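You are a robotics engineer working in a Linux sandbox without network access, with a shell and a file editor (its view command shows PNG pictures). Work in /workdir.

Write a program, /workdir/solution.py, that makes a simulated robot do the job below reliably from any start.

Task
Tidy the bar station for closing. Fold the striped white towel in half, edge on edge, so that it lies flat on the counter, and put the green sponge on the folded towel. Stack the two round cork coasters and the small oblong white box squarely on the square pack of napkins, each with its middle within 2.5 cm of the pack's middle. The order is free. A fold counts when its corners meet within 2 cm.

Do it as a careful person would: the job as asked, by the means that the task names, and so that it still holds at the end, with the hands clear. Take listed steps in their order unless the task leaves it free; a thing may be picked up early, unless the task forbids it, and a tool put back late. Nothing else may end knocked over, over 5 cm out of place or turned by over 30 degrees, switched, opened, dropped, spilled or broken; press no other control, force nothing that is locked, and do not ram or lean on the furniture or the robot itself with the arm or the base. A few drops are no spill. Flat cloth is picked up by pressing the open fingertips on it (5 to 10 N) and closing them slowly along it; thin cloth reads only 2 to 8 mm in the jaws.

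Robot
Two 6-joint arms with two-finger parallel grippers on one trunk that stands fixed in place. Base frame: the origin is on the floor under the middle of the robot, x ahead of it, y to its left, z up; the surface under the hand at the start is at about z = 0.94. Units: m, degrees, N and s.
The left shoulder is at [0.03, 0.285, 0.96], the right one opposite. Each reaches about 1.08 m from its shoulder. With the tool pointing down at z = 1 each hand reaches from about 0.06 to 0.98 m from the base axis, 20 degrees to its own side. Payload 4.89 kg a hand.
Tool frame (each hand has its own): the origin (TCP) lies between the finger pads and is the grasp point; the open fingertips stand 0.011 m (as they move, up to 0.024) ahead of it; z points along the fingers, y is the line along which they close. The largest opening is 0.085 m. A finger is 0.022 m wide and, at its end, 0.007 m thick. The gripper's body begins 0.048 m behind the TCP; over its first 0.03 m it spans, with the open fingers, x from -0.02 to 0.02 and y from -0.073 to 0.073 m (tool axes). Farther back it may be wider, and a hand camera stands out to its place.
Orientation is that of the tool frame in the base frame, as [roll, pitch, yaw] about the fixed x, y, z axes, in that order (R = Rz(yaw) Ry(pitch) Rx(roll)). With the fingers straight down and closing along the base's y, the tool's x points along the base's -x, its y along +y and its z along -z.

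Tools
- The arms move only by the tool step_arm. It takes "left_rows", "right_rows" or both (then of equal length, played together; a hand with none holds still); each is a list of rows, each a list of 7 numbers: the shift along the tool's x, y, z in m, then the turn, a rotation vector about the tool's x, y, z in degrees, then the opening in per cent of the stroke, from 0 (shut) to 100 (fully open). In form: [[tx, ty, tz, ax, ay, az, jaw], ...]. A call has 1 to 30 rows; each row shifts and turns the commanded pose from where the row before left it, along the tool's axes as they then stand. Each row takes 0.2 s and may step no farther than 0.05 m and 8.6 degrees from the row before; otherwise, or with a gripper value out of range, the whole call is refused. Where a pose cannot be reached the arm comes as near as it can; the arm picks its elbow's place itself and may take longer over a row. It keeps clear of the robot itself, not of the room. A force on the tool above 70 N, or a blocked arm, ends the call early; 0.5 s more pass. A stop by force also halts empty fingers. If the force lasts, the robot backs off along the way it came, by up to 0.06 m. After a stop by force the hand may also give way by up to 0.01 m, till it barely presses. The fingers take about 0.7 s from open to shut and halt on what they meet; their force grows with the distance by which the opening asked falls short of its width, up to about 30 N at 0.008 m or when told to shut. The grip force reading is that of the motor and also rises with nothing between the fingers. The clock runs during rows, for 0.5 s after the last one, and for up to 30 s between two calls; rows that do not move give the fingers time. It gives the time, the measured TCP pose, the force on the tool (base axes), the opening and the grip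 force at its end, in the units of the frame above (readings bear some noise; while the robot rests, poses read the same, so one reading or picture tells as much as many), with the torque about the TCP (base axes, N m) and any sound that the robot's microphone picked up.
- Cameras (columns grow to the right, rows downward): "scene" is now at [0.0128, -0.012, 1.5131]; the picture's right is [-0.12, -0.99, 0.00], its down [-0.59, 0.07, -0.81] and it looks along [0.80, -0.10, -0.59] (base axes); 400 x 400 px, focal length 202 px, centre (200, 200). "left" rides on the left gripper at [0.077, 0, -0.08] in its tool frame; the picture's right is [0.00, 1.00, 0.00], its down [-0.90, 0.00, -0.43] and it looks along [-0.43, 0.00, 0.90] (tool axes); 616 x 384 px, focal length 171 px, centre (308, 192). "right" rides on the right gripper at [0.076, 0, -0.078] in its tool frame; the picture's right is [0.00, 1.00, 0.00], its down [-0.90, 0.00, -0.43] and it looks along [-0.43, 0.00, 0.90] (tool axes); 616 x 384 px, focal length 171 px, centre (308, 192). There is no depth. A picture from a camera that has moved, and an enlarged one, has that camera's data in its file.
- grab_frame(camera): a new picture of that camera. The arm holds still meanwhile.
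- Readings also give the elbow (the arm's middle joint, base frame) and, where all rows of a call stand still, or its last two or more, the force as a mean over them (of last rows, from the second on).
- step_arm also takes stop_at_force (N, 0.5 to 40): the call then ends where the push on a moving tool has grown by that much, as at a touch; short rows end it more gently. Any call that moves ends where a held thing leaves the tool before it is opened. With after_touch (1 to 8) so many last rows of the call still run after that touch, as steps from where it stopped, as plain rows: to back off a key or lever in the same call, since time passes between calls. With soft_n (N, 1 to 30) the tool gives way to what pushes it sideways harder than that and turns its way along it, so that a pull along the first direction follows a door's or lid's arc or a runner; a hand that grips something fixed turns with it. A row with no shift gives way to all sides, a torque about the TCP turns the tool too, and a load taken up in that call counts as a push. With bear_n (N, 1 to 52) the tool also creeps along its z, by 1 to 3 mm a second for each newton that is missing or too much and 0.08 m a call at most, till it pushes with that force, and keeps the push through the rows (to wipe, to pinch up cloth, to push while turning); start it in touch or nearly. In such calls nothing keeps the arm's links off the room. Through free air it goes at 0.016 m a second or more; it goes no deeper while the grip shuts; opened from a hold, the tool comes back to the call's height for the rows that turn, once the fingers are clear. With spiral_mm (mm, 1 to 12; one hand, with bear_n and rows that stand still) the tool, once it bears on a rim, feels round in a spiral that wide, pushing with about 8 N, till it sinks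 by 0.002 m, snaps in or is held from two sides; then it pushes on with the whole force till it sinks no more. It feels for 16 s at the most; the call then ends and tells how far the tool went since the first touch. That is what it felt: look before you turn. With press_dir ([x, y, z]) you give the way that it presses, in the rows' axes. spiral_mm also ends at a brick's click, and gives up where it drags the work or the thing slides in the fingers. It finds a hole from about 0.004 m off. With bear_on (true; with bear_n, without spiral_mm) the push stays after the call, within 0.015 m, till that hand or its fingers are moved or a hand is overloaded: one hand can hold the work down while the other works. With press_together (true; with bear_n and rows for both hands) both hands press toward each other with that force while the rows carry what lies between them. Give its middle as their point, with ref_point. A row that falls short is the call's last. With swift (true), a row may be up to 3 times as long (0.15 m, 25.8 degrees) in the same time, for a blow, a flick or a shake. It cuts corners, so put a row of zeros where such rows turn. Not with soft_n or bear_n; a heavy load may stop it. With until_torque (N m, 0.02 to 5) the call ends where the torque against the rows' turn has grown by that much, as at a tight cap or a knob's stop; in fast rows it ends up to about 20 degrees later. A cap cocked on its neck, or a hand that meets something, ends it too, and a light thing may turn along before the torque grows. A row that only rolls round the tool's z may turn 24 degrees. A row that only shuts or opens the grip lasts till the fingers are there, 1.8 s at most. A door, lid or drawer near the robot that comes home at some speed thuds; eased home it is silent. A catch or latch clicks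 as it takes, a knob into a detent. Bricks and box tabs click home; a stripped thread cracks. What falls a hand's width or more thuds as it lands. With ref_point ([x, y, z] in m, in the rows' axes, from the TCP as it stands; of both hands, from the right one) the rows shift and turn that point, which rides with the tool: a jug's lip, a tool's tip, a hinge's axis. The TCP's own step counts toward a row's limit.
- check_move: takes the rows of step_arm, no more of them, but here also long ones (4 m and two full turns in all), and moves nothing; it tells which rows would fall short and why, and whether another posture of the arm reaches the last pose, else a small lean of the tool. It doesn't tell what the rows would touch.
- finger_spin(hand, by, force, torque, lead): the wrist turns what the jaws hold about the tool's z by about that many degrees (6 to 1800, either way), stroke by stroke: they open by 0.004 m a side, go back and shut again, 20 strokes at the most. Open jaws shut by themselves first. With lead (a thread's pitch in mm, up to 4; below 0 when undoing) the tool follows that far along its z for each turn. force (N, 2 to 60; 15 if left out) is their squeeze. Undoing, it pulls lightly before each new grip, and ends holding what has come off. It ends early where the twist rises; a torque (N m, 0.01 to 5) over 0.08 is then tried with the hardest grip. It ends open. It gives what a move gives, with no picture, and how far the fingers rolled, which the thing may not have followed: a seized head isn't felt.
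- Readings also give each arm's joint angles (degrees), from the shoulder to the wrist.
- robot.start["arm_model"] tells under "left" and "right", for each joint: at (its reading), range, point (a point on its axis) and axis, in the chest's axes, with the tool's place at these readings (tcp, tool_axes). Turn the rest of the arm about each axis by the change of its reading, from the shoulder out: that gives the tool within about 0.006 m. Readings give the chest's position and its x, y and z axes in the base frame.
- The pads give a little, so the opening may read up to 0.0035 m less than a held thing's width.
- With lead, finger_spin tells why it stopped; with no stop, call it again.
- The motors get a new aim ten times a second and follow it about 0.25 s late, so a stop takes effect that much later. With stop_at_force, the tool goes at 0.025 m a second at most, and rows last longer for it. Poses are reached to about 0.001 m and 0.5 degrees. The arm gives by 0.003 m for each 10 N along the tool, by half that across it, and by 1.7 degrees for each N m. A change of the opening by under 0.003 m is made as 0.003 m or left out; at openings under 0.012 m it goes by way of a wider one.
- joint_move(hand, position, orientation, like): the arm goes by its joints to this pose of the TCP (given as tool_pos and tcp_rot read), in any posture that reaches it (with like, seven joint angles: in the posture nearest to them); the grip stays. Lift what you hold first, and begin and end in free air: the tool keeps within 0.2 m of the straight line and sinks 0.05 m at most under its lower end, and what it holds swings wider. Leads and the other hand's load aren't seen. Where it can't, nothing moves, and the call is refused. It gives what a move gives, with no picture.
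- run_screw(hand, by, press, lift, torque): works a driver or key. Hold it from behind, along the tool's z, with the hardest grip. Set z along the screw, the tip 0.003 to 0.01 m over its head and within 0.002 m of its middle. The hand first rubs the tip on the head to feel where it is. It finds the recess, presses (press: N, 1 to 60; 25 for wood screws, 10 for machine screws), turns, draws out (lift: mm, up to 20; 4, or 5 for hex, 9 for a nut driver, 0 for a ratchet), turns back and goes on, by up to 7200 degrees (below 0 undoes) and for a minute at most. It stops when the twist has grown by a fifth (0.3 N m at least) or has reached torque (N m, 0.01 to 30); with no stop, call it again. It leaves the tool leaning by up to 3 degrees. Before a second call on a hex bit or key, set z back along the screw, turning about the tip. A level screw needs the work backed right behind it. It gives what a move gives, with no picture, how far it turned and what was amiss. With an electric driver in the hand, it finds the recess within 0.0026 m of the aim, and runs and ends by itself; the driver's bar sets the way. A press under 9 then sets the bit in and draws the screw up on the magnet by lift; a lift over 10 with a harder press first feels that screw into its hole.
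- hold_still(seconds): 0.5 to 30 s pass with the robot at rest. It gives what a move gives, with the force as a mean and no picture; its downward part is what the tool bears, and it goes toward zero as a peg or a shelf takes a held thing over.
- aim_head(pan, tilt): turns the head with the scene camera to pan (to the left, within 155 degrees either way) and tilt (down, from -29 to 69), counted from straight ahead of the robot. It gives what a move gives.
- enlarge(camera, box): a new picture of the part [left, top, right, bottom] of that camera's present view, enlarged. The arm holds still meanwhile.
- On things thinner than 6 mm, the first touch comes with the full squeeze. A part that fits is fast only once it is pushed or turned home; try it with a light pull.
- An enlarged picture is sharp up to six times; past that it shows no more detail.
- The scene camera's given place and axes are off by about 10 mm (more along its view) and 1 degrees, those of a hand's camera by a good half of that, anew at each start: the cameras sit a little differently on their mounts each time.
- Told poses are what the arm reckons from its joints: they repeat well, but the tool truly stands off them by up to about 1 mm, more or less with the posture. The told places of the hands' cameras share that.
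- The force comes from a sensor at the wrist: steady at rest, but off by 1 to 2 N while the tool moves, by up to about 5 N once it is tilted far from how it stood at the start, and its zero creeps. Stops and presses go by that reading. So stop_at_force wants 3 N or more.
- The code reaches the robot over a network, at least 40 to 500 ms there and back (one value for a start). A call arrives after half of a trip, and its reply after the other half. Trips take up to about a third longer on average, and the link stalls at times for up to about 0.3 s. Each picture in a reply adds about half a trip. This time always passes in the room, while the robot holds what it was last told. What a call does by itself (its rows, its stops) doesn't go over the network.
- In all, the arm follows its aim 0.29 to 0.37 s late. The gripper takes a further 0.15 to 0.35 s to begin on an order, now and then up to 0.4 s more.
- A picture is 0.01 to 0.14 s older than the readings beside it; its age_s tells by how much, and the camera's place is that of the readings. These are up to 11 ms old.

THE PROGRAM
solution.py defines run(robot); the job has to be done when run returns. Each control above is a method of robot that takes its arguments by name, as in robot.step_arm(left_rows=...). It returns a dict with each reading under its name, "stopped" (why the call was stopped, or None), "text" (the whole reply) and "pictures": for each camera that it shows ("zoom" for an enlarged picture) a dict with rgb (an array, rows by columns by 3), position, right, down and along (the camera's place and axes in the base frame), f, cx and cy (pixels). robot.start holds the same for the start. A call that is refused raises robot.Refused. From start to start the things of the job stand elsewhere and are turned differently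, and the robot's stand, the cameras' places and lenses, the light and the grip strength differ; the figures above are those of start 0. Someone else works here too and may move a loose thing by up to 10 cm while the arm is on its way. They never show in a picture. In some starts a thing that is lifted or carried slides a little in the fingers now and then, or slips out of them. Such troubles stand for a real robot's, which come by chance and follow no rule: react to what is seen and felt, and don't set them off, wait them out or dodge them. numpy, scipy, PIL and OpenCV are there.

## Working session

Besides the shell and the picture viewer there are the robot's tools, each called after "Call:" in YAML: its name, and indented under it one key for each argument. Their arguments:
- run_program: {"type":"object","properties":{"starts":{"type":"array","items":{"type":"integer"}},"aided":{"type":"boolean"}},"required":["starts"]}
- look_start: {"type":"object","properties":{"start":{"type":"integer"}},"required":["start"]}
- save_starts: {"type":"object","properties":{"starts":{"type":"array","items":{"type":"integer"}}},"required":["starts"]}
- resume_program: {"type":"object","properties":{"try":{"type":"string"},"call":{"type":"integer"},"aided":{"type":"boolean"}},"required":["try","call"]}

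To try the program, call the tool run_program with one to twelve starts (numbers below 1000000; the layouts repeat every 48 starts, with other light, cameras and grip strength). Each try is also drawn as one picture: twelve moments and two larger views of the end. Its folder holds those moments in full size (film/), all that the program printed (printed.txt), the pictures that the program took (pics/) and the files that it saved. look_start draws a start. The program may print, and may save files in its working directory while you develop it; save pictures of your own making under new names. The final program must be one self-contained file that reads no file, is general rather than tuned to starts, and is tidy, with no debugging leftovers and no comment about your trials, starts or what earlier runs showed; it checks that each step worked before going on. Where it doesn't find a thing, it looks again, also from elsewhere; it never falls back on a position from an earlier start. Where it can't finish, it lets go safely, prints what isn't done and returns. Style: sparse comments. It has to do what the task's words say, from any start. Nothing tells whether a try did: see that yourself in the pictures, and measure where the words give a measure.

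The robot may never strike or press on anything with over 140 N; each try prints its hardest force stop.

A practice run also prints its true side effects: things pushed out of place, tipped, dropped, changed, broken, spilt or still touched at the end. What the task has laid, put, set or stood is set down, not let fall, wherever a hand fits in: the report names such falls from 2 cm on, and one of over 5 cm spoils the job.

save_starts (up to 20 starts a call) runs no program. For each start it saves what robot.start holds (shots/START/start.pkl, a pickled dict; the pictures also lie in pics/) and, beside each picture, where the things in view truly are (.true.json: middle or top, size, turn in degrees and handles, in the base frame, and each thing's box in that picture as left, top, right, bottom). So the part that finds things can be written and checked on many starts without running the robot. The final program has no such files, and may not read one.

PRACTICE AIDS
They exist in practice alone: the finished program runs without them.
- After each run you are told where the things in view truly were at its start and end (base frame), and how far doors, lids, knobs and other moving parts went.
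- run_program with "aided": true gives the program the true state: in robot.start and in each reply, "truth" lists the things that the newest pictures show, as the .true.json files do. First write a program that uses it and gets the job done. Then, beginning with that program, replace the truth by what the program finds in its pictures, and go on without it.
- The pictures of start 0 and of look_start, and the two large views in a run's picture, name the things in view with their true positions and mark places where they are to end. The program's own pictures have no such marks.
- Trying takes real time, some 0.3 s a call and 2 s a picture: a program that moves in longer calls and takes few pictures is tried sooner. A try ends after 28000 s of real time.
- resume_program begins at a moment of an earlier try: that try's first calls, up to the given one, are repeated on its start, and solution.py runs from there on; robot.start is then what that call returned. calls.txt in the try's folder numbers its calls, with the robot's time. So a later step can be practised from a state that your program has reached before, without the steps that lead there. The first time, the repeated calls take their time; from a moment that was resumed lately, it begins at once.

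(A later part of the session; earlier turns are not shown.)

```bash
cd /workdir/dev; cat p2_vision.py
```

```text
# ---------------------------------------------------------------- vision

class Grid:
    """A raster over the counter whose first index runs along x."""

    def __init__(self, low, high, step):
        self.low, self.step = np.array(low, float), step
        self.xy = np.stack(np.meshgrid(*(np.arange(a, b, step) for a, b in zip(low, high)), indexing="ij"), axis=-1)

    def index(self, points):
        return (np.asarray(points)[..., :2] - self.low) / self.step

    def read(self, raster, points):
        i = np.rint(self.index(points)).astype(int)
        return raster[np.clip(i[..., 0], 0, raster.shape[0] - 1), np.clip(i[..., 1], 0, raster.shape[1] - 1)]


AREA = Grid((0.27, -0.66), (1.26, 0.66), 0.003)


class Camera:
    """What is learnt about a hand camera: its mounting error and its colour cast."""

    def __init__(self):
        self.error, self.tint = np.zeros(6), np.ones(3, np.float32)

    def balance(self, views):
        """Take the commonest colour of the counter as neutral."""
        rgb = np.vstack([image[valid] for image, valid in (view.flat(AREA, COUNTER) for view in views)])
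        grey = rgb.mean(axis=1)
        plain = (grey > np.median(grey)) & (rgb.max(axis=1) < 240) & (np.ptp(rgb, axis=1) < 0.3 * grey)
        colours = rgb[plain] / grey[plain, None]
        tint = np.median(colours, axis=0)
        for _ in range(8):
            tint = np.average(colours, axis=0, weights=np.exp(-(((colours - tint) / 0.03) ** 2).sum(axis=1)))
        self.tint = self.tint * tint.astype(np.float32)


class View:
    """One picture of a hand camera."""

    def __init__(self, picture, camera):
        self.camera, self.rgb = camera, picture["rgb"].astype(np.float32)
        self.told = np.array(picture["position"]), np.array([picture[k] for k in ("right", "down", "along")])
        self.focal, self.centre = picture["f"], np.array([picture["cx"], picture["cy"]]) - 0.5
        self.clear = np.pad(np.ones(np.subtract(self.rgb.shape[:2], 4), np.uint8), 2)

    def pose(self, error=None):
        error = self.camera.error if error is None else error
        return self.told[0] + error[:3] @ self.told[1], rotation(error[3:]) @ self.told[1]

    def project(self, points):
        position, axes = self.pose()
        local = (points - position) @ axes.T
        return self.centre + self.focal * local[..., :2] / np.maximum(local[..., 2:], 1e-3), local[..., 2]

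    def on_plane(self, pixel, z, error=None):
        position, axes = self.pose(error)
        ray = np.append((pixel - self.centre) / self.focal, 1) @ axes
        return (position + ray * (z - position[2]) / ray[2])[:2]

    def blur(self, points):
        """How much of the counter one pixel covers there."""
        position, axes = self.pose()
        d = points - position
        depth = np.maximum(d @ axes[2], 1e-3)
        return np.sqrt(depth ** 3 / np.abs(d[..., 2])) / self.focal + 4e-4 * (np.linalg.norm(d, axis=-1) / d[..., 2]) ** 2

    def hide_hull(self, corners):
        pixels = np.clip(self.project(corners)[0], -3000, 3000).astype(np.int32)
        hull = cv2.convexHull(pixels)
        cv2.fillConvexPoly(self.clear, hull, 0)
        cv2.polylines(self.clear, [hull], True, 0, 9 if self.camera.error.any() else 17)

    def hide_balls(self, centres, radii):
        position, axes = self.pose()
        pixels = np.dstack(np.meshgrid(*map(np.arange, self.clear.shape[::-1])))
        rays = np.dstack([(pixels - self.centre) / self.focal, np.ones(self.clear.shape)])
        rays /= np.linalg.norm(rays, axis=-1, keepdims=True)
        for centre, radius in zip((centres - position) @ axes.T, radii + 0.012):
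            self.clear[rays @ centre > np.sqrt(max(centre @ centre - radius ** 2, 0))] = 0

    def flat(self, grid, z):
        """The picture as seen from above on the plane z, and where it is valid."""
        points = np.dstack([grid.xy, np.full(grid.xy.shape[:2], z)])
        pixels, depth = self.project(points)
        pixels = np.clip(pixels, -10, 3000).astype(np.float32)
        d = self.pose()[0] - points
        valid = (cv2.remap(self.clear, pixels, None, cv2.INTER_NEAREST) > 0) & (depth > 0.02)
        valid &= d[..., 2] > 0.4 * np.linalg.norm(d, axis=-1)
        return cv2.remap(self.rgb, pixels, None, cv2.INTER_LINEAR, borderMode=cv2.BORDER_REPLICATE) / self.camera.tint, valid


def likeness(kind, rgb):
    """How much each pixel's colour is that of the kind of thing, from 0 to about 1."""
    r, g, b = np.moveaxis(rgb, -1, 0)
    total = r + g + b + 30
    if kind == "coaster":
        return np.clip((r - b) / total / 0.14, 0, 1) * np.clip((g / (r + 1) - 0.58) / 0.1, 0, 1) * np.clip(total / 250, 0, 1)
    if kind == "sponge":
        return np.clip((g - np.maximum(r, b)) / total / 0.11, 0, 1)
    return np.minimum(np.minimum(r, g), b) / 200


def warmth(rgb):
    """Near 1 on the towel's warm white, low on steel, glare, dark things and strong colours."""
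    r, g, b = np.moveaxis(cv2.GaussianBlur(rgb, (0, 0), 1), -1, 0)
    return np.clip(((r + g) / 2 - b) / (0.07 * g + 1), 0, g / 180) * (np.ptp([r, g, b], axis=0) < 0.2 * g)


def mosaic(views, z, feature, rank=0.3, grid=AREA):
    """A low quantile of the feature over the views: glare moves from view to view and drops out."""
    layers = []
    for view in views:
        rgb, valid = view.flat(grid, z)
        layers.append(np.where(valid, feature(rgb), np.inf))
    layers = np.sort(layers, axis=0)
    count = np.isfinite(layers).sum(axis=0)
    picked = np.take_along_axis(layers, (rank * np.maximum(count - 1, 0) + 0.5).astype(int)[None], axis=0)[0]
    return np.where(count > 0, picked, 0).astype(np.float32), count


def turns(kind):
    return {"coaster": [0], "pack": range(0, 90, 10)}.get(kind, range(0, 180, 10))


def candidates(views, kind, foot, allowed):
    """Places where a patch of the thing's shape and colour stands out, best first."""
    image, count = mosaic(views, foot + SIZE[kind][2], lambda rgb: likeness(kind, rgb))
    image = cv2.GaussianBlur(image, (0, 0), 1)
    near = Grid((-0.081, -0.081), (0.082, 0.082), AREA.step).xy
    scores = []
    for yaw in turns(kind):
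        outside = Thing(kind, np.zeros(2), yaw).outside(near)
        inner, ring = (outside < -0.003) & (outside > -0.016), (outside > 0.003) & (outside < 0.018)
        sectors = np.rint(np.degrees(np.arctan2(near[..., 1], near[..., 0])) / 90 - yaw / 90) % 4
        steps = [cv2.filter2D(image, -1, (inner & q) / (inner & q).sum() - (ring & q) / (ring & q).sum())
                 for q in (sectors == k for k in range(4))]
        scores.append(np.mean(steps, axis=0) + np.min(steps, axis=0))
    best, which = np.max(scores, axis=0), np.argmax(scores, axis=0)
    best[(count == 0) | ~allowed] = 0
    peaks = np.argwhere((best == ndimage.maximum_filter(best, 13)) & (best > 0.12))
    peaks = sorted(map(tuple, peaks), key=lambda i: -best[i])[:5]
    return [Thing(kind, AREA.xy[i], turns(kind)[which[i]], foot) for i in peaks]


def fit(view, thing, reach, covers=()):
    """Fit the thing's outline in one view; gives the fitted thing and how well its edges show, or None."""
    white = thing.kind not in ("coaster", "sponge")
    camera = view.pose()[0]
    margin = 1.5 * thing.radius + reach + 0.05
    grid = Grid(thing.xy - margin, thing.xy + margin, 0.001)
    rgb, valid = view.flat(grid, thing.top)
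    if not grid.read(ndimage.maximum_filter(valid[::4, ::4], 25).repeat(4, 0).repeat(4, 1), thing.xy):
        return None
    for cover in covers:
        for z in (cover.foot, cover.top):
            valid &= cover.outside(camera[:2] + (grid.xy - camera[:2]) * (camera[2] - z) / (camera[2] - thing.top)) > 0.003
    image = cv2.GaussianBlur(likeness(thing.kind, rgb), (0, 0), 1.2)
    span = int(reach / grid.step)
    shifts = np.moveaxis(np.mgrid[-span:span + 1, -span:span + 1], 0, -1)[:, :, None] * grid.step
    tries = [0] if thing.kind == "coaster" else np.arange(-3, 4) * (4 if reach > 0.008 else 1.5)
    scores = []
    for turn in tries:
        points, normals = replace(thing, yaw=thing.yaw + turn).outline()
        if not white:
            facing = ((camera[:2] - points) * normals).sum(axis=1) > 0
            points[facing] += (camera[:2] - points[facing]) * (thing.top - thing.foot) / (camera[2] - thing.foot)
        inner, outer = (points + shifts + side * 0.002 * normals for side in (-1, 1))
        seen = grid.read(valid, inner) & grid.read(valid, outer)
        step = grid.read(image, inner) - grid.read(image, outer)
        edge = np.abs(step) / (np.abs(step) + 0.15) * np.where(step > 0, 1, 0.6 * white)
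        if white:
            deep = grid.read(image, points + shifts - 0.005 * normals)
            uneven = np.abs(deep - np.median(deep, axis=-1, keepdims=True))
            edge = edge - 0.7 * uneven / (uneven + 0.4)
        share = seen.mean(axis=-1)
        needed = 0.25 if covers else 0.7 if white else 0.6
        scores.append(np.where(share >= needed, (edge * seen).mean(axis=-1) / np.maximum(share, 0.01), -1))
    scores = np.array(scores)
    k, i, j = np.unravel_index(scores.argmax(), scores.shape)
    if scores[k, i, j] < 0 or scores[k, max(i - 1, 0):i + 2, max(j - 1, 0):j + 2].min() == -1:
        return None
    weight = np.maximum(scores - 0.95 * scores[k, i, j], 0)
    k_mean, i_mean, j_mean = ndimage.center_of_mass(weight)
    moved = replace(thing, xy=thing.xy + (np.array([i_mean, j_mean]) - span) * grid.step,
                    yaw=thing.yaw + np.interp(k_mean, range(len(tries)), tries))
    return moved, float(scores[k, i, j])


def refine(views, thing, reach=0.014, covers=()):
    """Agree the thing's place among the views; gives it, its support and the single fits."""
    fits = [(view, *found) for view in views if (found := fit(view, thing, reach, covers))]
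    if not fits:
        return thing, 0.0, []
    xy, yaw = np.array([f[1].xy for f in fits]), np.array([f[1].yaw for f in fits])
    score = np.array([f[2] for f in fits]) + 1e-6
    sharp = np.array([1 / (f[0].blur(at(thing.xy, thing.top)) + 0.001) for f in fits])
    weight = score ** 3 * sharp ** 2
    agree = 1 / (1 + (np.linalg.norm(xy[:, None] - xy, axis=-1) / (0.6 * reach)) ** 4)
    weight *= agree[np.argmax(agree @ weight)]
    thing = replace(thing, xy=np.average(xy, axis=0, weights=weight), yaw=np.average(yaw, weights=weight))
    return thing, float(np.average(score, weights=sharp * (0.1 + score))), fits


def disc(radius, grid):
    return cv2.getStructuringElement(cv2.MORPH_ELLIPSE, (2 * round(radius / grid.step) + 1,) * 2)


def cloth_outline(views, others, expected=None):
    """Edge points of the largest warm white patch, or None. What no view shows is taken to be as expected."""
    grid = Grid(AREA.low, AREA.xy[-1, -1], 0.002)
    image, count = mosaic(views, COUNTER + 0.002, warmth, 0.5, grid)
    for thing in others:
        image[thing.outside(grid.xy) < 0.002] = 0
    level = max(0.5, cv2.blur(image, disc(0.04, grid).shape).max())
    if expected:
        image[(count == 0) & (expected.outside(grid.xy) < 0)] = level
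    mask = cv2.morphologyEx((image > 0.57 * level).astype(np.uint8), cv2.MORPH_OPEN, disc(0.0015, grid))
    mask = cv2.morphologyEx(mask, cv2.MORPH_CLOSE, disc(0.008, grid))
    core = cv2.morphologyEx(mask, cv2.MORPH_OPEN, disc(0.03, grid))
    mask &= cv2.dilate(core, disc(0.016, grid))
    contours = cv2.findContours(mask, cv2.RETR_EXTERNAL, cv2.CHAIN_APPROX_NONE)[0]
    return grid.low + max(contours, key=cv2.contourArea)[:, 0, ::-1] * grid.step if contours else None


def quadrangle(points):
    """The four corners of an outline, in order round it."""
    turn = spin(cv2.minAreaRect(points.astype(np.float32))[2])
    corners = []
    for signs in ((1, 1), (-1, 1), (-1, -1), (1, -1)):
        local = points @ turn * signs
        near = local[np.linalg.norm(local - local[local.sum(axis=1).argmax()], axis=1) < 0.025]
        corners.append(turn @ (np.quantile(near, 0.75, axis=0) * signs))
    return np.array(corners)


def clutter_map(views, things):
    """Where something other than the job's things stands: dense edges or strong colour in most views."""
    def busy(rgb):
        grey = rgb.mean(axis=2) + 25
        edges = cv2.morphologyEx(np.log(grey), cv2.MORPH_GRADIENT, np.ones((3, 3)))
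        return edges + np.maximum(np.ptp(rgb, axis=2) / grey - 0.15, 0)

    free = np.min([thing.outside(AREA.xy) for thing in things], axis=0) > 0.01
    mask = (mosaic(views, COUNTER + 0.015, busy, 0.2)[0] > 0.19) & free
    mask = ndimage.binary_fill_holes(cv2.morphologyEx(mask.astype(np.uint8), cv2.MORPH_CLOSE, disc(0.009, AREA))) & free
    core = cv2.morphologyEx(mask.astype(np.uint8), cv2.MORPH_OPEN, disc(0.027, AREA))
    return mask & (cv2.dilate(core, disc(0.009, AREA)) > 0)


def calibrate(marks, cameras):
    """Set the cameras' mounting errors so that all views agree on the marks, each a thing with its fits."""
    sights = [(k, view, view.project(at(found.xy, found.top))[0], found.top, score ** 2 / view.blur(at(found.xy, found.top)))
              for k, (_, fits) in enumerate(marks) for view, found, score in fits if score > 0.3]
    spread = np.tile([0.004, 0.004, 0.004, 0.5, 0.5, 0.5], 2)

    def misfit(x):
        errors, places = dict(zip(cameras, (x[:12] * spread).reshape(2, 6))), x[12:].reshape(-1, 2) / 100
        return np.concatenate([x[:12]] + [3 * weight * (view.on_plane(pixel, z, errors[view.camera]) - places[k])
                                          for k, view, pixel, z, weight in sights])

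    x = np.concatenate([np.concatenate([c.error for c in cameras]) / spread] + [thing.xy * 100 for thing, _ in marks])
    x = optimize.least_squares(misfit, x, loss="soft_l1", max_nfev=25).x
    for camera, error in zip(cameras, (x[:12] * spread).reshape(2, 6)):
        camera.error = error
```

```bash
cd /workdir/dev; cat p3_plan.py
```

```text
# ---------------------------------------------------------------- planning

FAIR, DEAR = 4.0, 8.0
PUSH_GAP = 0.006
PINCH_JAW, PINCH_INSET, PINCH_BIAS, PINCH_TWIST = 55, 0.03, 0.0, 0
SHUT_FINGERS = finger_edges(0, np.arange(0, 0.045, 0.001))


def standing(R, jaw, anchor, xy, z):
    """The pose that has the tool point `anchor` over xy and its lowest fingertip at z."""
    return Pose(at(xy - (R @ anchor)[:2], z - (finger_edges(jaw) @ R[2]).min()), R, jaw)


def beside(thing, R, way, foot_gap=0.001):
    """Shut fingers that just meet the thing's side when they move along `way` toward its middle."""
    height = SHUT_FINGERS @ R[2]
    points = SHUT_FINGERS[height < height.min() + thing.top - thing.foot - foot_gap]
    ahead = points @ R[:2].T @ way
    lead = np.average(points, axis=0, weights=np.maximum(ahead - ahead.max() + 0.002, 0))
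    ray = thing.xy - np.arange(0.02, 0.07, 0.0005)[:, None] * way
    rim = ray[np.abs(thing.outside(ray)).argmin()]
    return standing(R, 0, lead, rim - way * (ahead.max() - lead @ R[:2].T @ way), thing.foot + foot_gap)


def rim_holds(coaster):
    """Ways to clamp a coaster between the shut fingers of both hands, each with its cost."""
    for axis, lean in itertools.product(range(30, 151, 10), (0, 8, 15, 21, 26, 31, 36, 41)):
        line = heading(axis)
        hold = {}
        for hand in HANDS:
            way = -SIDE[hand] * line
            hold[hand] = beside(coaster, rotation(at(-lean * line)) @ attitude(bearing(way), 4 * way), way)
        yield lean / 80 + ((axis - 90) / 60) ** 2, hold


def side_holds(thing):
    """Ways to grip a block across its width with one hand, each with its cost."""
    jaw = 100 * (thing.size[1] - (0.015 if thing.kind == "sponge" else 0)) / STROKE
    anchor = np.array([0, 0, tip_length(jaw) - 0.01])
    for hand, flip, skew, lean, offset in itertools.product(HANDS, (0, 180), (0, 9, -9, 18, -18),
                                                            (0, 12, -12, 22, -22, 30, -30, 37, -37, 43, -43, 48, -48),
                                                            (0, 0.012, 0.022)):
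        line = heading(thing.yaw + skew)
        xy = thing.xy - np.copysign(offset, lean) * heading(thing.yaw)
        pose = standing(attitude(thing.yaw + skew + flip, lean * line), jaw, anchor, xy, thing.foot + 0.005)
        yield (lean / 60) ** 2 + (skew / 22) ** 2 + (offset / 0.03) ** 2 + abs(lean) / 200, {hand: pose}


def aligned(thing, hold):
    """The block as it lies once the jaws have squared it."""
    yaw = yaw_and_lean(next(iter(hold.values())).R)[0]
    return replace(thing, yaw=thing.yaw + wrap(yaw - thing.yaw, 180))


def loosened(hold, gap=0.009):
    """The hold as it stands before it takes the thing."""
    if len(hold) == 1:
        return with_jaw(hold, 100)
    line = unit(at(hold["left"].p - hold["right"].p))
    return {hand: pose.shifted(SIDE[hand] * gap * line) for hand, pose in hold.items()}


class Scene:
    """What stands on the counter, and plans that keep within reach and clear of it."""

    def __init__(self, arms, things, clutter):
        self.arms, self.things = arms, things
        self.room = (ndimage.distance_transform_edt(~clutter) - ndimage.distance_transform_edt(clutter)) * AREA.step
        rims = np.rint(AREA.index(np.vstack([thing.outline()[0] for thing in things.values()]))).astype(np.int32)
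        known = cv2.fillConvexPoly(np.zeros(clutter.shape, np.uint8), cv2.convexHull(rims[:, ::-1].copy()), 1)
        self.inside = (ndimage.distance_transform_edt(known) - ndimage.distance_transform_edt(1 - known)) * AREA.step

    def others(self, *names):
        return [thing for name, thing in self.things.items() if name not in names]

    def cost(self, hold, others):
        """How awkward the poses are: infinite out of reach or in a collision, high close to clutter."""
        total = 0.0
        for hand, pose in hold.items():
            slack, roll, _ = self.arms[hand].solve(pose)
            if slack < 0.005 or abs(roll) > 171 or self.arms[hand].solve(pose.back(0.03))[0] < 0.002:
                return np.inf
            total += 0.4 * np.exp(-slack / 0.015) + 0.3 * (roll / 170) ** 2
        balls = [self.arms[hand].spheres(pose) for hand, pose in hold.items()]
        gaps = []
        if len(balls) == 2:
            (a, ra), (b, rb) = balls
            gaps.append((np.linalg.norm(a[:, None] - b, axis=-1) - ra[:, None] - rb).min())
        for pose, (centres, radii) in zip(hold.values(), balls):
            gaps.append((centres[:, 2] - radii).min() - COUNTER)
            skin = pose.place(np.vstack([finger_edges(pose.jaw, (0, 0.01, 0.02)), *gripper_parts(pose.jaw)]))
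            points, size = np.vstack([skin, centres]), np.concatenate([np.zeros(len(skin)), radii])
            gaps += [(np.maximum(thing.outside(points), points[:, 2] - thing.top) - size).min() for thing in others]
            clutter = (np.maximum(AREA.read(self.room, points), points[:, 2] - COUNTER - 0.045) - size).min()
            total += np.logaddexp(0, (0.006 - clutter) / 0.003) / 2
            # Clutter may be tall, so the arm keeps over the part of the counter that the job takes up.
            astray = np.minimum(-AREA.read(self.inside, centres), 0.2 - 3 * AREA.read(self.room, centres))
            total += 70 * max(astray.max() - 0.05, 0) ** 2
        return np.inf if min(gaps) < 0.002 else total + np.exp(-np.array(gaps) / 0.004).sum()

    def carrier(self, name, goals, base=(), thing=None):
        """A function that gives, for a place of the thing, the cheapest (cost, hold, goal) to bring it to a goal."""
        thing, others = thing or self.things[name], self.others(name)
        holds = sorted((rim_holds if thing.kind == "coaster" else side_holds)(thing), key=lambda option: option[0])
        beyond, endings = self.others(name, *base), {}

        def ending(hold):
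            gripped = thing if thing.kind == "coaster" else aligned(thing, hold)
            options = [(np.inf, None)]
            for price, goal in goals:
                turn = self.turn(hold, gripped, goal)
                price += (turn / 150) ** 2
                if price < min(option[0] for option in options):
                    goal = replace(goal, yaw=gripped.yaw + turn)
                    options.append((price + self.cost(loosened(carried(hold, gripped, goal)), beyond), goal))
            return min(options, key=lambda option: option[0])

        def plan(xy, limit=DEAR):
            best = limit, None, None
            for k, (price, hold) in enumerate(holds):
                if price >= best[0]:
                    break
                if price + endings.get(k, (0,))[0] >= best[0]:
                    continue
                there = shifted(hold, at(xy - thing.xy))
                price += self.cost(loosened(there), others)
                if price < best[0] and np.isfinite(self.cost(there, ())):
                    if k not in endings:
                        endings[k] = ending(hold)
                    if price + endings[k][0] < best[0]:
                        best = price + endings[k][0], there, endings[k][1]
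            return best if best[1] else None

        return plan

    def turn(self, hold, thing, goal):
        """The turn from the thing's yaw to the goal's that stays within the range of the last joint."""
        turn = wrap(goal.yaw - thing.yaw)
        if len(hold) == 2:
            return turn
        (hand, pose), = hold.items()
        roll = self.arms[hand].solve(carried(hold, thing, goal)[hand])[1] - self.arms[hand].solve(pose)[1]
        return roll + wrap(turn - roll)

    def clearance(self, points, others):
        """Free distance round points on the counter."""
        return np.min([AREA.read(self.room, points)] + [thing.outside(points) for thing in others], axis=0)

    def spots(self, name):
        """Free places on the known counter, nearest to the middle of the reach first."""
        points = AREA.xy[::10, ::10].reshape(-1, 2)
        free = np.minimum(self.clearance(points, self.others(name)), AREA.read(self.inside, points) + 0.03)
        keep = free > self.things[name].radius + 0.01
        return points[keep][np.argsort(np.linalg.norm(points[keep] - (0.72, 0), axis=1) - 3 * np.minimum(free[keep], 0.1))]

    def pusher(self, name, xy, way, length):
        """The cheapest (cost, hold) that pushes the thing from xy along `way`."""
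        thing, others, best = replace(self.things[name], xy=xy), self.others(name), (DEAR, None)
        for lean, aside, hand in itertools.product((0, 15, 25, 33, 39, 44, 48), (0, 25, -25, 45, -45), HANDS):
            arm, price = self.arms[hand], (lean / 50) ** 2 + (aside / 100) ** 2
            slant = lean * spin(aside) @ arm.outward(xy)
            probe = standing(attitude(0, slant), 0, np.array([0, 0, 0.024]), xy - 0.04 * way, COUNTER)
            if price >= best[0] or (aside and not lean) or arm.solve(probe)[0] < 0:
                continue
            for quarter in (90, 270, 0, 180):
                hold = {hand: beside(thing, attitude(bearing(way) + quarter, slant), way, 0.001 if thing.kind == "coaster" else 0.006)}
                worst = price + 0.1 * (quarter % 180 == 0)
                for distance in (-PUSH_GAP, length):
                    worst += self.cost(shifted(hold, at(distance * way)), others) / 2 if worst < best[0] else 0
                if worst < best[0] and arm.spheres(hold[hand])[0][0, 2] > thing.top + 0.03:
                    best = worst, hold
        return best

    def push_plan(self, name, plan):
        """The first of the cheapest pushes after which `plan` finds a way: (hold, way, length), or None."""
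        thing, others = self.things[name], self.others(name)
        near = sorted(self.spots(name), key=lambda xy: norm(xy - thing.xy))
        havens = np.array(list(itertools.islice((xy for xy in near if plan(xy, FAIR / 2)), 6)))
        queue, seen, ticket = [], set(), itertools.count()

        def add(spent, xy, first, move=None):
            rest = 45 * np.linalg.norm(havens - xy, axis=1).min()
            heapq.heappush(queue, (spent + rest, next(ticket), spent, xy, first, move))

        if len(havens):
            add(0, thing.xy, None)
        while queue and len(seen) < 60:
            *_, spent, xy, first, move = heapq.heappop(queue)
            cell = tuple(np.rint(xy / 0.015))
            if cell in seen:
                continue
            if move:
                price, hold = self.pusher(name, *move)
                if hold:
                    add(spent + price, xy, first or (hold, *move[1:]))
                continue
            seen.add(cell)
            if first and plan(xy, FAIR):
                return first
            for way, length in itertools.product(heading(np.arange(0, 360, 15)).T, (0.035, 0.06, 0.09)):
                track = xy + np.linspace(0, length, 6)[:, None] * way
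                free = self.clearance(track, others) - thing.half[0], AREA.read(self.inside, track) - thing.half[1] + 0.025
                if all(f.min() >= min(0.008, f[0] - 0.003) for f in free):
                    add(spent + 1, track[-1], first, (xy, way, length))
        return None

    def relay(self, name, goals, base):
        """A carry to a free place from which the thing can be brought to a goal: (cost, hold, goal), or None."""
        thing = self.things[name]
        for xy, yaw in itertools.product(self.spots(name)[:24:4], (0, 30, -30, 90)):
            halt = replace(thing, xy=xy, yaw=yaw, foot=COUNTER)
            if self.carrier(name, goals, base, halt)(xy, FAIR):
                if found := self.carrier(name, [(0, halt), (0, replace(halt, yaw=yaw + 180))])(thing.xy):
                    return found
        return None

    def raised(self, hold, thing, others):
        """The hold lifted just so far that the hands and the thing in them pass over what stands near."""
        balls = [self.arms[hand].spheres(pose) for hand, pose in hold.items()]
        rim = thing.outline(3)[0]
        points = np.vstack([np.column_stack([rim, np.full(len(rim), thing.foot)])]
                           + [pose.place(np.vstack(gripper_parts(pose.jaw))) for pose in hold.values()]
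                           + [centres - UP * radii[:, None] for centres, radii in balls])
        ridges = [(other.top + 0.016, other.outside(points)) for other in others]
        ridges.append((COUNTER + 0.05, AREA.read(self.room, points)))
        lift = max((top - 0.5 * np.maximum(distance - 0.03, 0) - points[:, 2]).max() for top, distance in ridges)
        return shifted(hold, UP * max(lift, COUNTER + 0.025 - thing.foot))

    def pinch_plan(self, corners):
        """Poses that pinch the towel at both ends of its middle line, and the direction across that line."""
        options = []
        for k in range(4):
            a, b, c, d = np.roll(corners, k, axis=0)
            span, line = (a + b - c - d) / 2, spin(90 + PINCH_TWIST) @ unit(b - a + c - d)
            line *= np.sign(line @ span)
            if line[1] < 0.5:
                continue
            across, hold = spin(-90) @ line, {}
            for hand in HANDS:
                xy = corners.mean(axis=0) + SIDE[hand] * (span @ line / 2 - PINCH_INSET) * line + PINCH_BIAS * across
                tries = []
                for skew, lean in itertools.product(range(0, 61, 10), range(0, 41, 5)):
                    yaw = bearing(-SIDE[hand] * line) + SIDE[hand] * skew
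                    pose = standing(attitude(yaw, lean * heading(yaw)), PINCH_JAW, np.array([0, 0, 0.022]), xy, COUNTER)
                    tries.append((skew / 40 + lean / 40 + self.cost({hand: pose}, self.others("towel")), pose))
                hold[hand] = min(tries, key=lambda option: option[0])[1]
            options.append((self.cost(hold, self.others("towel")) + 2 * abs(line[0]), hold, across))
        price, hold, across = min(options, key=lambda option: option[0])
        if not np.isfinite(price):
            raise Trouble("the towel is out of reach")
        return hold, across
```

```bash
cd /workdir/dev; cat p4_rig.py; cat p5_job.py
```

```text
# ---------------------------------------------------------------- motion

AIRY = COUNTER + 0.135


class Rig:
    """The robot, moved by poses in the base frame. A hold is a dict of poses by hand."""

    def __init__(self, robot):
        self.robot, self.state = robot, robot.start
        self.arms = {hand: Arm(robot.start, hand) for hand in HANDS}
        self.cameras = {hand: Camera() for hand in HANDS}
        self.jaw = dict.fromkeys(HANDS, 100.0)

    def pose(self, hand):
        R = Rotation.from_euler("xyz", self.state[hand + "_tcp_rot"], degrees=True).as_matrix()
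        return Pose(np.array(self.state[hand + "_tool_pos"]), R, self.jaw[hand])

    def now(self, hands=HANDS):
        return {hand: self.pose(hand) for hand in hands}

    def width(self, hand):
        return self.state[hand + "_grip_width"]

    def support(self, hands):
        return sum(self.state[hand + "_force"][2] for hand in hands)

    def within(self, hold):
        """The hold, drawn toward the robot as far as the reach demands."""
        for hand in list(hold) * 4:
            lack = 0.004 - self.arms[hand].solve(hold[hand])[0]
            if lack > 0:
                hold = shifted(hold, -at(lack * self.arms[hand].outward(hold[hand].p)))
        return hold

    def between(self, hand, a, b):
        """A function for the poses from a to b, and the angle turned; the last joint never passes its stop."""
        (yaw, lean), (yaw_b, lean_b) = yaw_and_lean(a.R), yaw_and_lean(b.R)
        roll = self.arms[hand].solve(b)[1] - self.arms[hand].solve(a)[1]
        turn = roll + wrap(yaw_b - yaw - roll)

        def pose(t):
            return Pose(a.p + t * (b.p - a.p), attitude(yaw + t * turn, lean + t * (lean_b - lean)), a.jaw + t * (b.jaw - a.jaw))

        return pose, abs(turn) + norm(lean_b - lean)

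    def path(self, *holds, step=0.036, least=1):
        path, last = [], self.now(holds[0])
        for hold in holds:
            legs = {hand: self.between(hand, last[hand], hold[hand]) for hand in hold}
            count = int(np.ceil(max(least, *(max(norm(hold[h].p - last[h].p) / step, legs[h][1] / 8) for h in hold))))
            path += [{hand: legs[hand][0](k / count) for hand in hold} for k in range(1, count + 1)]
            last = hold
        return path

    def play(self, path, **options):
        """Run through the holds, one a row; gives why the robot stopped early, or None."""
        rows = {}
        for hand in path[0]:
            poses = [self.pose(hand)] + [hold[hand] for hold in path]
            rows[hand] = np.array([[*(a.R.T @ (b.p - a.p)), *rotation_vector(a.R.T @ b.R), np.clip(b.jaw, 0, 100)]
                                   for a, b in zip(poses, poses[1:])]).tolist()
        for k in range(0, len(path), 30):
            try:
                self.state = self.robot.step_arm(**{hand + "_rows": rows[hand][k:k + 30] for hand in rows}, **options)
            except self.robot.Refused as refusal:
                raise Trouble(f"a move was refused: {refusal}")
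            self.jaw.update({hand: rows[hand][k:k + 30][-1][6] for hand in rows})
            if self.state["stopped"]:
                return self.state["stopped"]
        return None

    def miss(self, hold):
        return max(norm(self.pose(hand).p - pose.p) for hand, pose in hold.items())

    def follow(self, path, **options):
        stopped = self.play(path + path[-1:], **options)
        if stopped or self.miss(path[-1]) > 0.012:
            raise Trouble(f"a move fell short: {stopped or 'the pose was not reached'}")

    def move(self, *holds, step=0.036, least=1, **options):
        self.follow(self.path(*holds, step=step, least=least), **options)

    def feel(self, hold, force=4):
        """Go slowly until something is touched; gives the distance left."""
        self.play(self.path(hold, step=0.004), stop_at_force=force)
        return self.miss(hold)

    def grip(self, hands, jaw, rows=4):
        self.play([with_jaw(self.now(hands), jaw)] * rows)

    def travel(self, hold):
        """Go through free air, above all that stands on the counter; a hand that is not named parks."""
        idle = {hand: self.parked(hand) for hand in HANDS if hand not in hold}
        idle = {hand: pose for hand, pose in idle.items() if self.miss({hand: pose}) > 0.02}
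        hold = {hand: self.within({hand: pose})[hand] for hand, pose in {**hold, **idle}.items()}
        stages = [hold]
        if self.miss(hold) > 0.05 or any(self.between(h, self.pose(h), hold[h])[1] > 15 for h in hold):
            stages[:0] = [{hand: pose.shifted(UP * max(0, AIRY - pose.lowest)) for hand, pose in end.items()}
                          for end in (self.now(hold), hold)]
        path = [{hand: self.within({hand: pose})[hand] for hand, pose in stage.items()} for stage in self.path(*stages)]
        if idle and len(idle) < len(hold) and min(map(self.apart, path)) < 0.03:
            self.travel({**self.now(), **idle})
            return self.travel({hand: pose for hand, pose in hold.items() if hand not in idle})
        self.follow(path)

    def apart(self, hold):
        (a, ra), (b, rb) = (self.arms[hand].spheres(hold[hand]) for hand in HANDS)
        return (np.linalg.norm(a[:, None] - b, axis=-1) - ra[:, None] - rb).min()

    def parked(self, hand):
        return Pose(np.array([0.36, SIDE[hand] * 0.4, 1.2]), attitude(0))

    def view(self, hand, picture, load=None):
        view, pose = View(picture, self.cameras[hand]), self.pose(hand)
        for part in gripper_parts(min(100, 100 * self.width(hand) / STROKE)):
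            view.hide_hull(pose.place(part))
        view.hide_balls(*self.arms[OTHER[hand]].spheres(self.pose(OTHER[hand])))
        if load:
            view.hide_hull(np.array([at(xy, z) for xy in load.outline()[0] for z in (load.foot, load.top)]))
        return view

    def look(self, hands=HANDS, load=None):
        return [self.view(hand, self.robot.grab_frame(camera=hand)["pictures"][hand], load) for hand in hands]


# ---------------------------------------------------------------- the job

NAMES = {"first coaster": "coaster", "second coaster": "coaster", "pack": "pack", "box": "box", "sponge": "sponge"}
# Stations of the left hand as (place, yaw, forward lean); the right hand mirrors them.
SWEEPS = ((((0.5, 0.22, 1.22), 0, 0), ((0.62, 0.24, 1.2), -90, 0), ((0.81, 0.2, 1.14), -60, 22), ((0.75, 0.24, 1.18), 0, 12),
           ((0.62, 0.17, 1.18), 75, 0)),
          (((0.48, 0.32, 1.2), -45, 0), ((0.7, 0.14, 1.14), -20, 5), ((0.9, 0.26, 1.12), -90, 30), ((0.86, 0.14, 1.12), -80, 28)))
SEEN = 0.46
HOVER = 0.125
SQUEEZE = {"bear_n": 6, "press_together": True}
# The towel's way down as (draw toward the robot, height of the fingertips).
LAY = ((0, 0.145), (0.005, 0.135), (0.08, 0.105), (0.13, 0.06), (0.165, 0.012))
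LAY_LEAN = 35


class Job:
    def __init__(self, robot):
        self.rig = Rig(robot)
        self.scene, self.things = None, {}
        self.corners, self.open_corners = None, None
        self.stack = ["pack"]

    # ------------------------------------------------------------ looking

    def sweep(self, stations):
        views = []
        for (x, y, z), yaw, lean in stations:
            self.rig.travel({hand: Pose(np.array([x, SIDE[hand] * y, z]), attitude(SIDE[hand] * yaw, (lean, 0))) for hand in HANDS})
            views += self.rig.look()
        return views

    def see_towel(self, views, expected=None):
        outline = cloth_outline(views, [t for t in self.things.values() if t.kind != "towel" and t.kind != "sponge"], expected)
        if outline is None:
            raise Trouble("the towel is not to be seen")
        centre, size, yaw = cv2.minAreaRect(outline.astype(np.float32))
        self.things["towel"] = Thing("towel", np.array(centre), yaw, size=(*size, 0.006))
        self.corners = quadrangle(outline)

    def identify(self, views, reach, least):
        """Name the best supported finds that do not overlap; gives them with their single fits."""
        self.things.clear()
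        self.see_towel(views)
        allowed = self.things["towel"].outside(AREA.xy) > 0.015
        finds = [refine(views, guess, reach) for kind in SIZE for guess in candidates(views, kind, COUNTER, allowed)]
        marks = []
        for thing, support, fits in sorted(finds, key=lambda find: -find[1]):
            names = [name for name, kind in NAMES.items() if kind == thing.kind and name not in self.things]
            if names and support > least and all(other.outside(thing.xy) > 0.02 for other, _ in marks):
                self.things[names[0]] = thing
                marks.append((thing, fits))
        return marks

    def survey(self):
        if self.scene:
            return
        cameras, views = list(self.rig.cameras.values()), []
        for stations in SWEEPS:
            views += self.sweep(stations)
            for camera in cameras:
                camera.balance([view for view in views if view.camera is camera])
            marks = self.identify(views, 0.018, 0.42)
            calibrate(marks, cameras)
            calibrate([(thing, refine(views, thing, 0.014)[2]) for thing, _ in marks], cameras)
            if len(self.identify(views, 0.009, SEEN)) == len(NAMES):
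                self.see_towel(views)
                self.scene = Scene(self.rig.arms, self.things, clutter_map(views, self.things.values()))
                return
        raise Trouble("not found: " + ", ".join(name for name in NAMES if name not in self.things))

    def spot(self, name, views, radius=0.13, feet=None):
        """Update the thing's place from these views; tells whether they show it."""
        thing = self.things[name]
        finds = [refine(views, thing, 0.012)[:2]]
        for foot in feet or (thing.foot,):
            allowed = np.linalg.norm(AREA.xy - thing.xy, axis=-1) < radius
            for other in self.scene.others(name):
                if other.top > foot + 0.002 and (other.kind, thing.kind) != ("towel", "sponge"):
                    allowed &= other.outside(AREA.xy) > 0.015
            finds += [refine(views, guess, 0.008)[:2] for guess in candidates(views, thing.kind, foot, allowed)[:3]]
        found, support = max(finds, key=lambda find: find[1] - 0.5 * min(norm(find[0].xy - thing.xy), 0.1))
        if support < SEEN:
            return False
        found = refine(views, found, 0.004)[0]
        self.things[name] = replace(found, yaw=thing.yaw + wrap(found.yaw - thing.yaw, 90 if thing.kind == "pack" else 180))
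        return True

    def overlook(self, xy):
        """Views of a place from both hands, well above it."""
        hold = {}
        for hand in HANDS:
            place = at(np.clip(xy, (0.42, -0.3), (1.0, 0.3)) + (0, SIDE[hand] * 0.13), 1.17)
            lean = np.interp(norm(place[:2] - self.rig.arms[hand].base[:2]), (0.7, 0.95), (0, 35))
            hold[hand] = Pose(place, attitude(-90 * SIDE[hand], (lean, 0)))
        self.rig.travel(self.rig.within(hold))
        return self.rig.look()

    def find(self, name, hands=()):
        """Look for the thing from where the hands are, then from above, then all over the counter."""
        thing = self.things[name]
        if hands and self.spot(name, self.rig.look(hands)):
            return
        views = self.overlook(thing.xy)
        if self.spot(name, views, 0.2, {thing.foot, COUNTER}):
            return
        for stations in SWEEPS:
            views += self.sweep(stations)
            if self.spot(name, views, 2, {thing.foot, COUNTER}):
                return
        raise Trouble(f"the {name} is not to be found")

    # ------------------------------------------------------------ the towel

    def fold(self):
        if self.open_corners is not None:
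            return
        for _ in range(3):
            before = self.corners
            self.rig.travel(backed(self.scene.pinch_plan(before)[0], HOVER))
            self.see_towel(self.rig.look(), self.things["towel"])
            if np.linalg.norm(before[:, None] - self.corners, axis=-1).min(axis=1).max() < 0.012:
                break
            self.see_towel(self.overlook(self.things["towel"].xy))
        hold, across = self.scene.pinch_plan(self.corners)
        self.pinch(hold)
        self.open_corners = self.corners
        self.lay(hold, across)
        self.see_towel(self.overlook(self.things["towel"].xy))

    def pinch(self, hold):
        rig = self.rig
        rig.move(backed(hold, 0.05), shifted(hold, 0.02 * UP), step=0.02)
        for hand, pose in hold.items():
            if rig.feel({hand: pose.shifted(-0.004 * UP)}) > 0.012:
                raise Trouble("something lies on the towel")
        rig.play([rig.now()] * 3, bear_n=7)
        rig.play(rig.path(with_jaw(rig.now(), 0), least=7) + [with_jaw(rig.now(), 0)], bear_n=7)

    def lay(self, pinch, across):
        """Lift the towel by its middle line till it hangs double, and draw it down toward the robot."""
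        rig, line = self.rig, spin(90) @ across
        tip = np.array([0, 0, tip_length(0)])
        for ahead in (0.07, 0.035, 0):
            way = [{hand: standing(attitude(bearing(-SIDE[hand] * line), LAY_LEAN * across), 0, tip,
                                   pose.place(tip)[:2] + (ahead - draw) * across, COUNTER + height)
                    for hand, pose in pinch.items()} for draw, height in LAY]
            if np.isfinite(self.scene.cost(way[0], ())):
                break
        rig.follow([rig.within(hold) for hold in rig.path(shifted(rig.now(), 0.03 * UP), way[0], step=0.015)])
        rig.move(*way[1:], step=0.015)
        rig.grip(HANDS, 30)
        rig.move(backed(rig.now(), 0.06), step=0.015)

    # ------------------------------------------------------------ carrying and pushing

    def bring(self, name, goals, base):
        """Take the thing to one of the goals, by pushes or by a halt on the way where the reach demands it."""
        for _ in range(14):
            thing = self.things[name]
            plan = self.scene.carrier(name, goals(), base)
            carry = direct = plan(thing.xy, FAIR)
            if not carry and thing.kind != "coaster":
                carry = self.scene.relay(name, goals(), base)
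            push = None if carry else self.scene.push_plan(name, plan)
            if not carry and not push and not (carry := (direct := plan(thing.xy))):
                raise Trouble(f"there is no way to take the {name}")
            hold = shifted(push[0], -PUSH_GAP * at(push[1])) if push else carry[1]
            self.rig.travel(with_jaw(backed(hold if push else loosened(hold), HOVER), 100))
            self.find(name, list(hold))
            seen = self.things[name]
            hold, moved = carried(hold, thing, seen), norm(seen.xy - thing.xy)
            if moved > 0.015 or abs(seen.yaw - thing.yaw) > 10 or self.rig.miss(backed(hold, HOVER)) > 0.06:
                continue
            if moved > 0.003 and not np.isfinite(self.scene.cost(hold if push else loosened(hold), ())):
                continue
            if push:
                self.push(name, hold, *push[1:])
            else:
                self.carry(name, hold, carry[2], base if direct else ())
                if direct:
                    return
        raise Trouble(f"the {name} would not come to its place")

    def descend(self, hold):
        self.rig.move(backed(hold, 0.05), least=4)
        if self.rig.feel(hold) > 0.003:
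            raise Trouble("the fingers met something on their way down")

    def withdraw(self, name, hands):
        """Take the hands up from the thing and see where it lies."""
        now = self.rig.now(hands)
        self.rig.move(backed(now, 0.03), backed(now, 0.06), with_jaw(self.rig.within(backed(now, HOVER)), 100), step=0.018)
        self.find(name, hands)

    def push(self, name, hold, way, length):
        self.descend(hold)
        end = shifted(hold, at((length + PUSH_GAP) * way))
        self.rig.play(self.rig.path(end, step=0.005), stop_at_force=12)
        self.things[name] = replace(self.things[name], xy=self.things[name].xy + (length - self.rig.miss(end)) * way)
        self.rig.move(self.rig.within(shifted(self.rig.now(hold), at(-0.003 * way))), least=2)
        self.withdraw(name, list(hold))

    def take(self, name, hold):
        """Close on the thing; gives it as it now lies in the hold."""
        rig, thing = self.rig, self.things[name]
        self.descend(loosened(hold))
        if thing.kind == "coaster":
            rig.move(hold, least=3)
            rig.play([rig.now()] * 6, **SQUEEZE)
            return thing
        hand, = hold
        rig.grip(hold, hold[hand].jaw - (10 if thing.kind == "box" else 0), 6)
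        return aligned(thing, hold)

    def check_hold(self, name, hold):
        rig = self.rig
        if len(hold) == 2:
            held = abs(norm(rig.pose("left").p - rig.pose("right").p) - norm(hold["left"].p - hold["right"].p)) < 0.006
        else:
            hand, = hold
            held = self.things[name].kind == "sponge" or abs(rig.width(hand) - SIZE["box"][1]) < 0.005
        if not held:
            raise Trouble(f"the {name} is not in the fingers")

    def ferry(self, name, hold, thing, goal):
        """Move the held thing, low over what stands between, to just above the goal."""
        rig, start = self.rig, self.things[name]
        count = int(max(norm(goal.xy - start.xy) / 0.02, abs(goal.yaw - start.yaw) / 7, 1))
        stages = [replace(thing, xy=start.xy + t * (goal.xy - start.xy), yaw=start.yaw + t * (goal.yaw - start.yaw))
                  for t in np.linspace(0, 1, count + 1)]
        holds = [rig.within(self.scene.raised(carried(hold, thing, stage), stage, self.scene.others(name))) for stage in stages]
        holds = [{hand: replace(pose, jaw=rig.jaw[hand]) for hand, pose in stage.items()} for stage in holds]
        self.things[name] = replace(goal, foot=COUNTER)
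        rig.follow(rig.path(*holds, step=0.03), **(SQUEEZE if len(hold) == 2 else {}))
        self.check_hold(name, hold)

    def carry(self, name, hold, goal, base):
        rig = self.rig
        thing = self.things[name] = self.take(name, hold)
        self.check_hold(name, hold)
        self.ferry(name, hold, thing, goal)
        end = {hand: replace(pose, jaw=rig.jaw[hand]) for hand, pose in carried(hold, thing, goal).items()}
        if len(hold) == 2:
            rig.move(shifted(end, 0.006 * UP), end, step=0.005, **SQUEEZE)
            rig.move(loosened(rig.now()), least=3)
        else:
            rig.move(shifted(end, 0.012 * UP), step=0.01)
            rig.feel(shifted(end, -0.004 * UP), 3)
            rig.grip(hold, 100)
        self.things[name] = goal
        self.withdraw(name, list(hold))

    # ------------------------------------------------------------ the sponge and the stack

    def lay_sponge(self):
        def goals():
            towel = self.things["towel"]
            yaw = towel.yaw + 90 * (towel.size[1] > towel.size[0])
            return [(abs(wrap(turn, 180)) / 100, Thing("sponge", towel.xy, yaw + turn, COUNTER + 0.005)) for turn in range(-180, 180, 15)]

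        for _ in range(3):
            if self.things["towel"].outside(self.things["sponge"].xy) < -0.05:
                return
            self.bring("sponge", goals, ["towel"])
        raise Trouble("the sponge does not lie on the towel")

    def pile(self):
        for _ in range(8):
            left = [name for name in NAMES if name != "sponge" and name not in self.stack]
            if not left:
                return
            name = min(left, key=lambda n: (n == "box", norm(self.things[n].xy - self.things["pack"].xy)))

            def goals():
                pack, foot = self.things["pack"], self.things[self.stack[-1]].top
                if name == "box":
                    return [((skew / 12) ** 2, Thing("box", pack.xy, pack.yaw + side + skew, foot))
                            for skew in (0, 8, -8, 16, -16) for side in (0, 90, 180, 270)]
                return [(0, Thing("coaster", pack.xy, self.things[name].yaw + turn, foot)) for turn in sorted(range(-50, 51, 10), key=abs)]

            if self.stack == ["pack"]:
                self.find("pack")
            self.bring(name, goals, self.stack)
            if self.things[name].foot > COUNTER and norm(self.things[name].xy - self.things["pack"].xy) < 0.015:
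                self.stack.append(name)
        raise Trouble("the stack is not complete")

    def let_go(self):
        rig = self.rig
        rig.grip(HANDS, 100)
        rig.play(rig.path({hand: rig.within({hand: pose.back(0.1 * (pose.lowest < AIRY))})[hand] for hand, pose in rig.now().items()}, step=0.02))


def run(robot):
    job = Job(robot)
    for step in (job.survey, job.fold, job.lay_sponge, job.pile):
        for _ in range(3):
            try:
                step()
                break
            except Trouble as trouble:
                print(trouble)
                job.let_go()
    job.rig.travel({})
```

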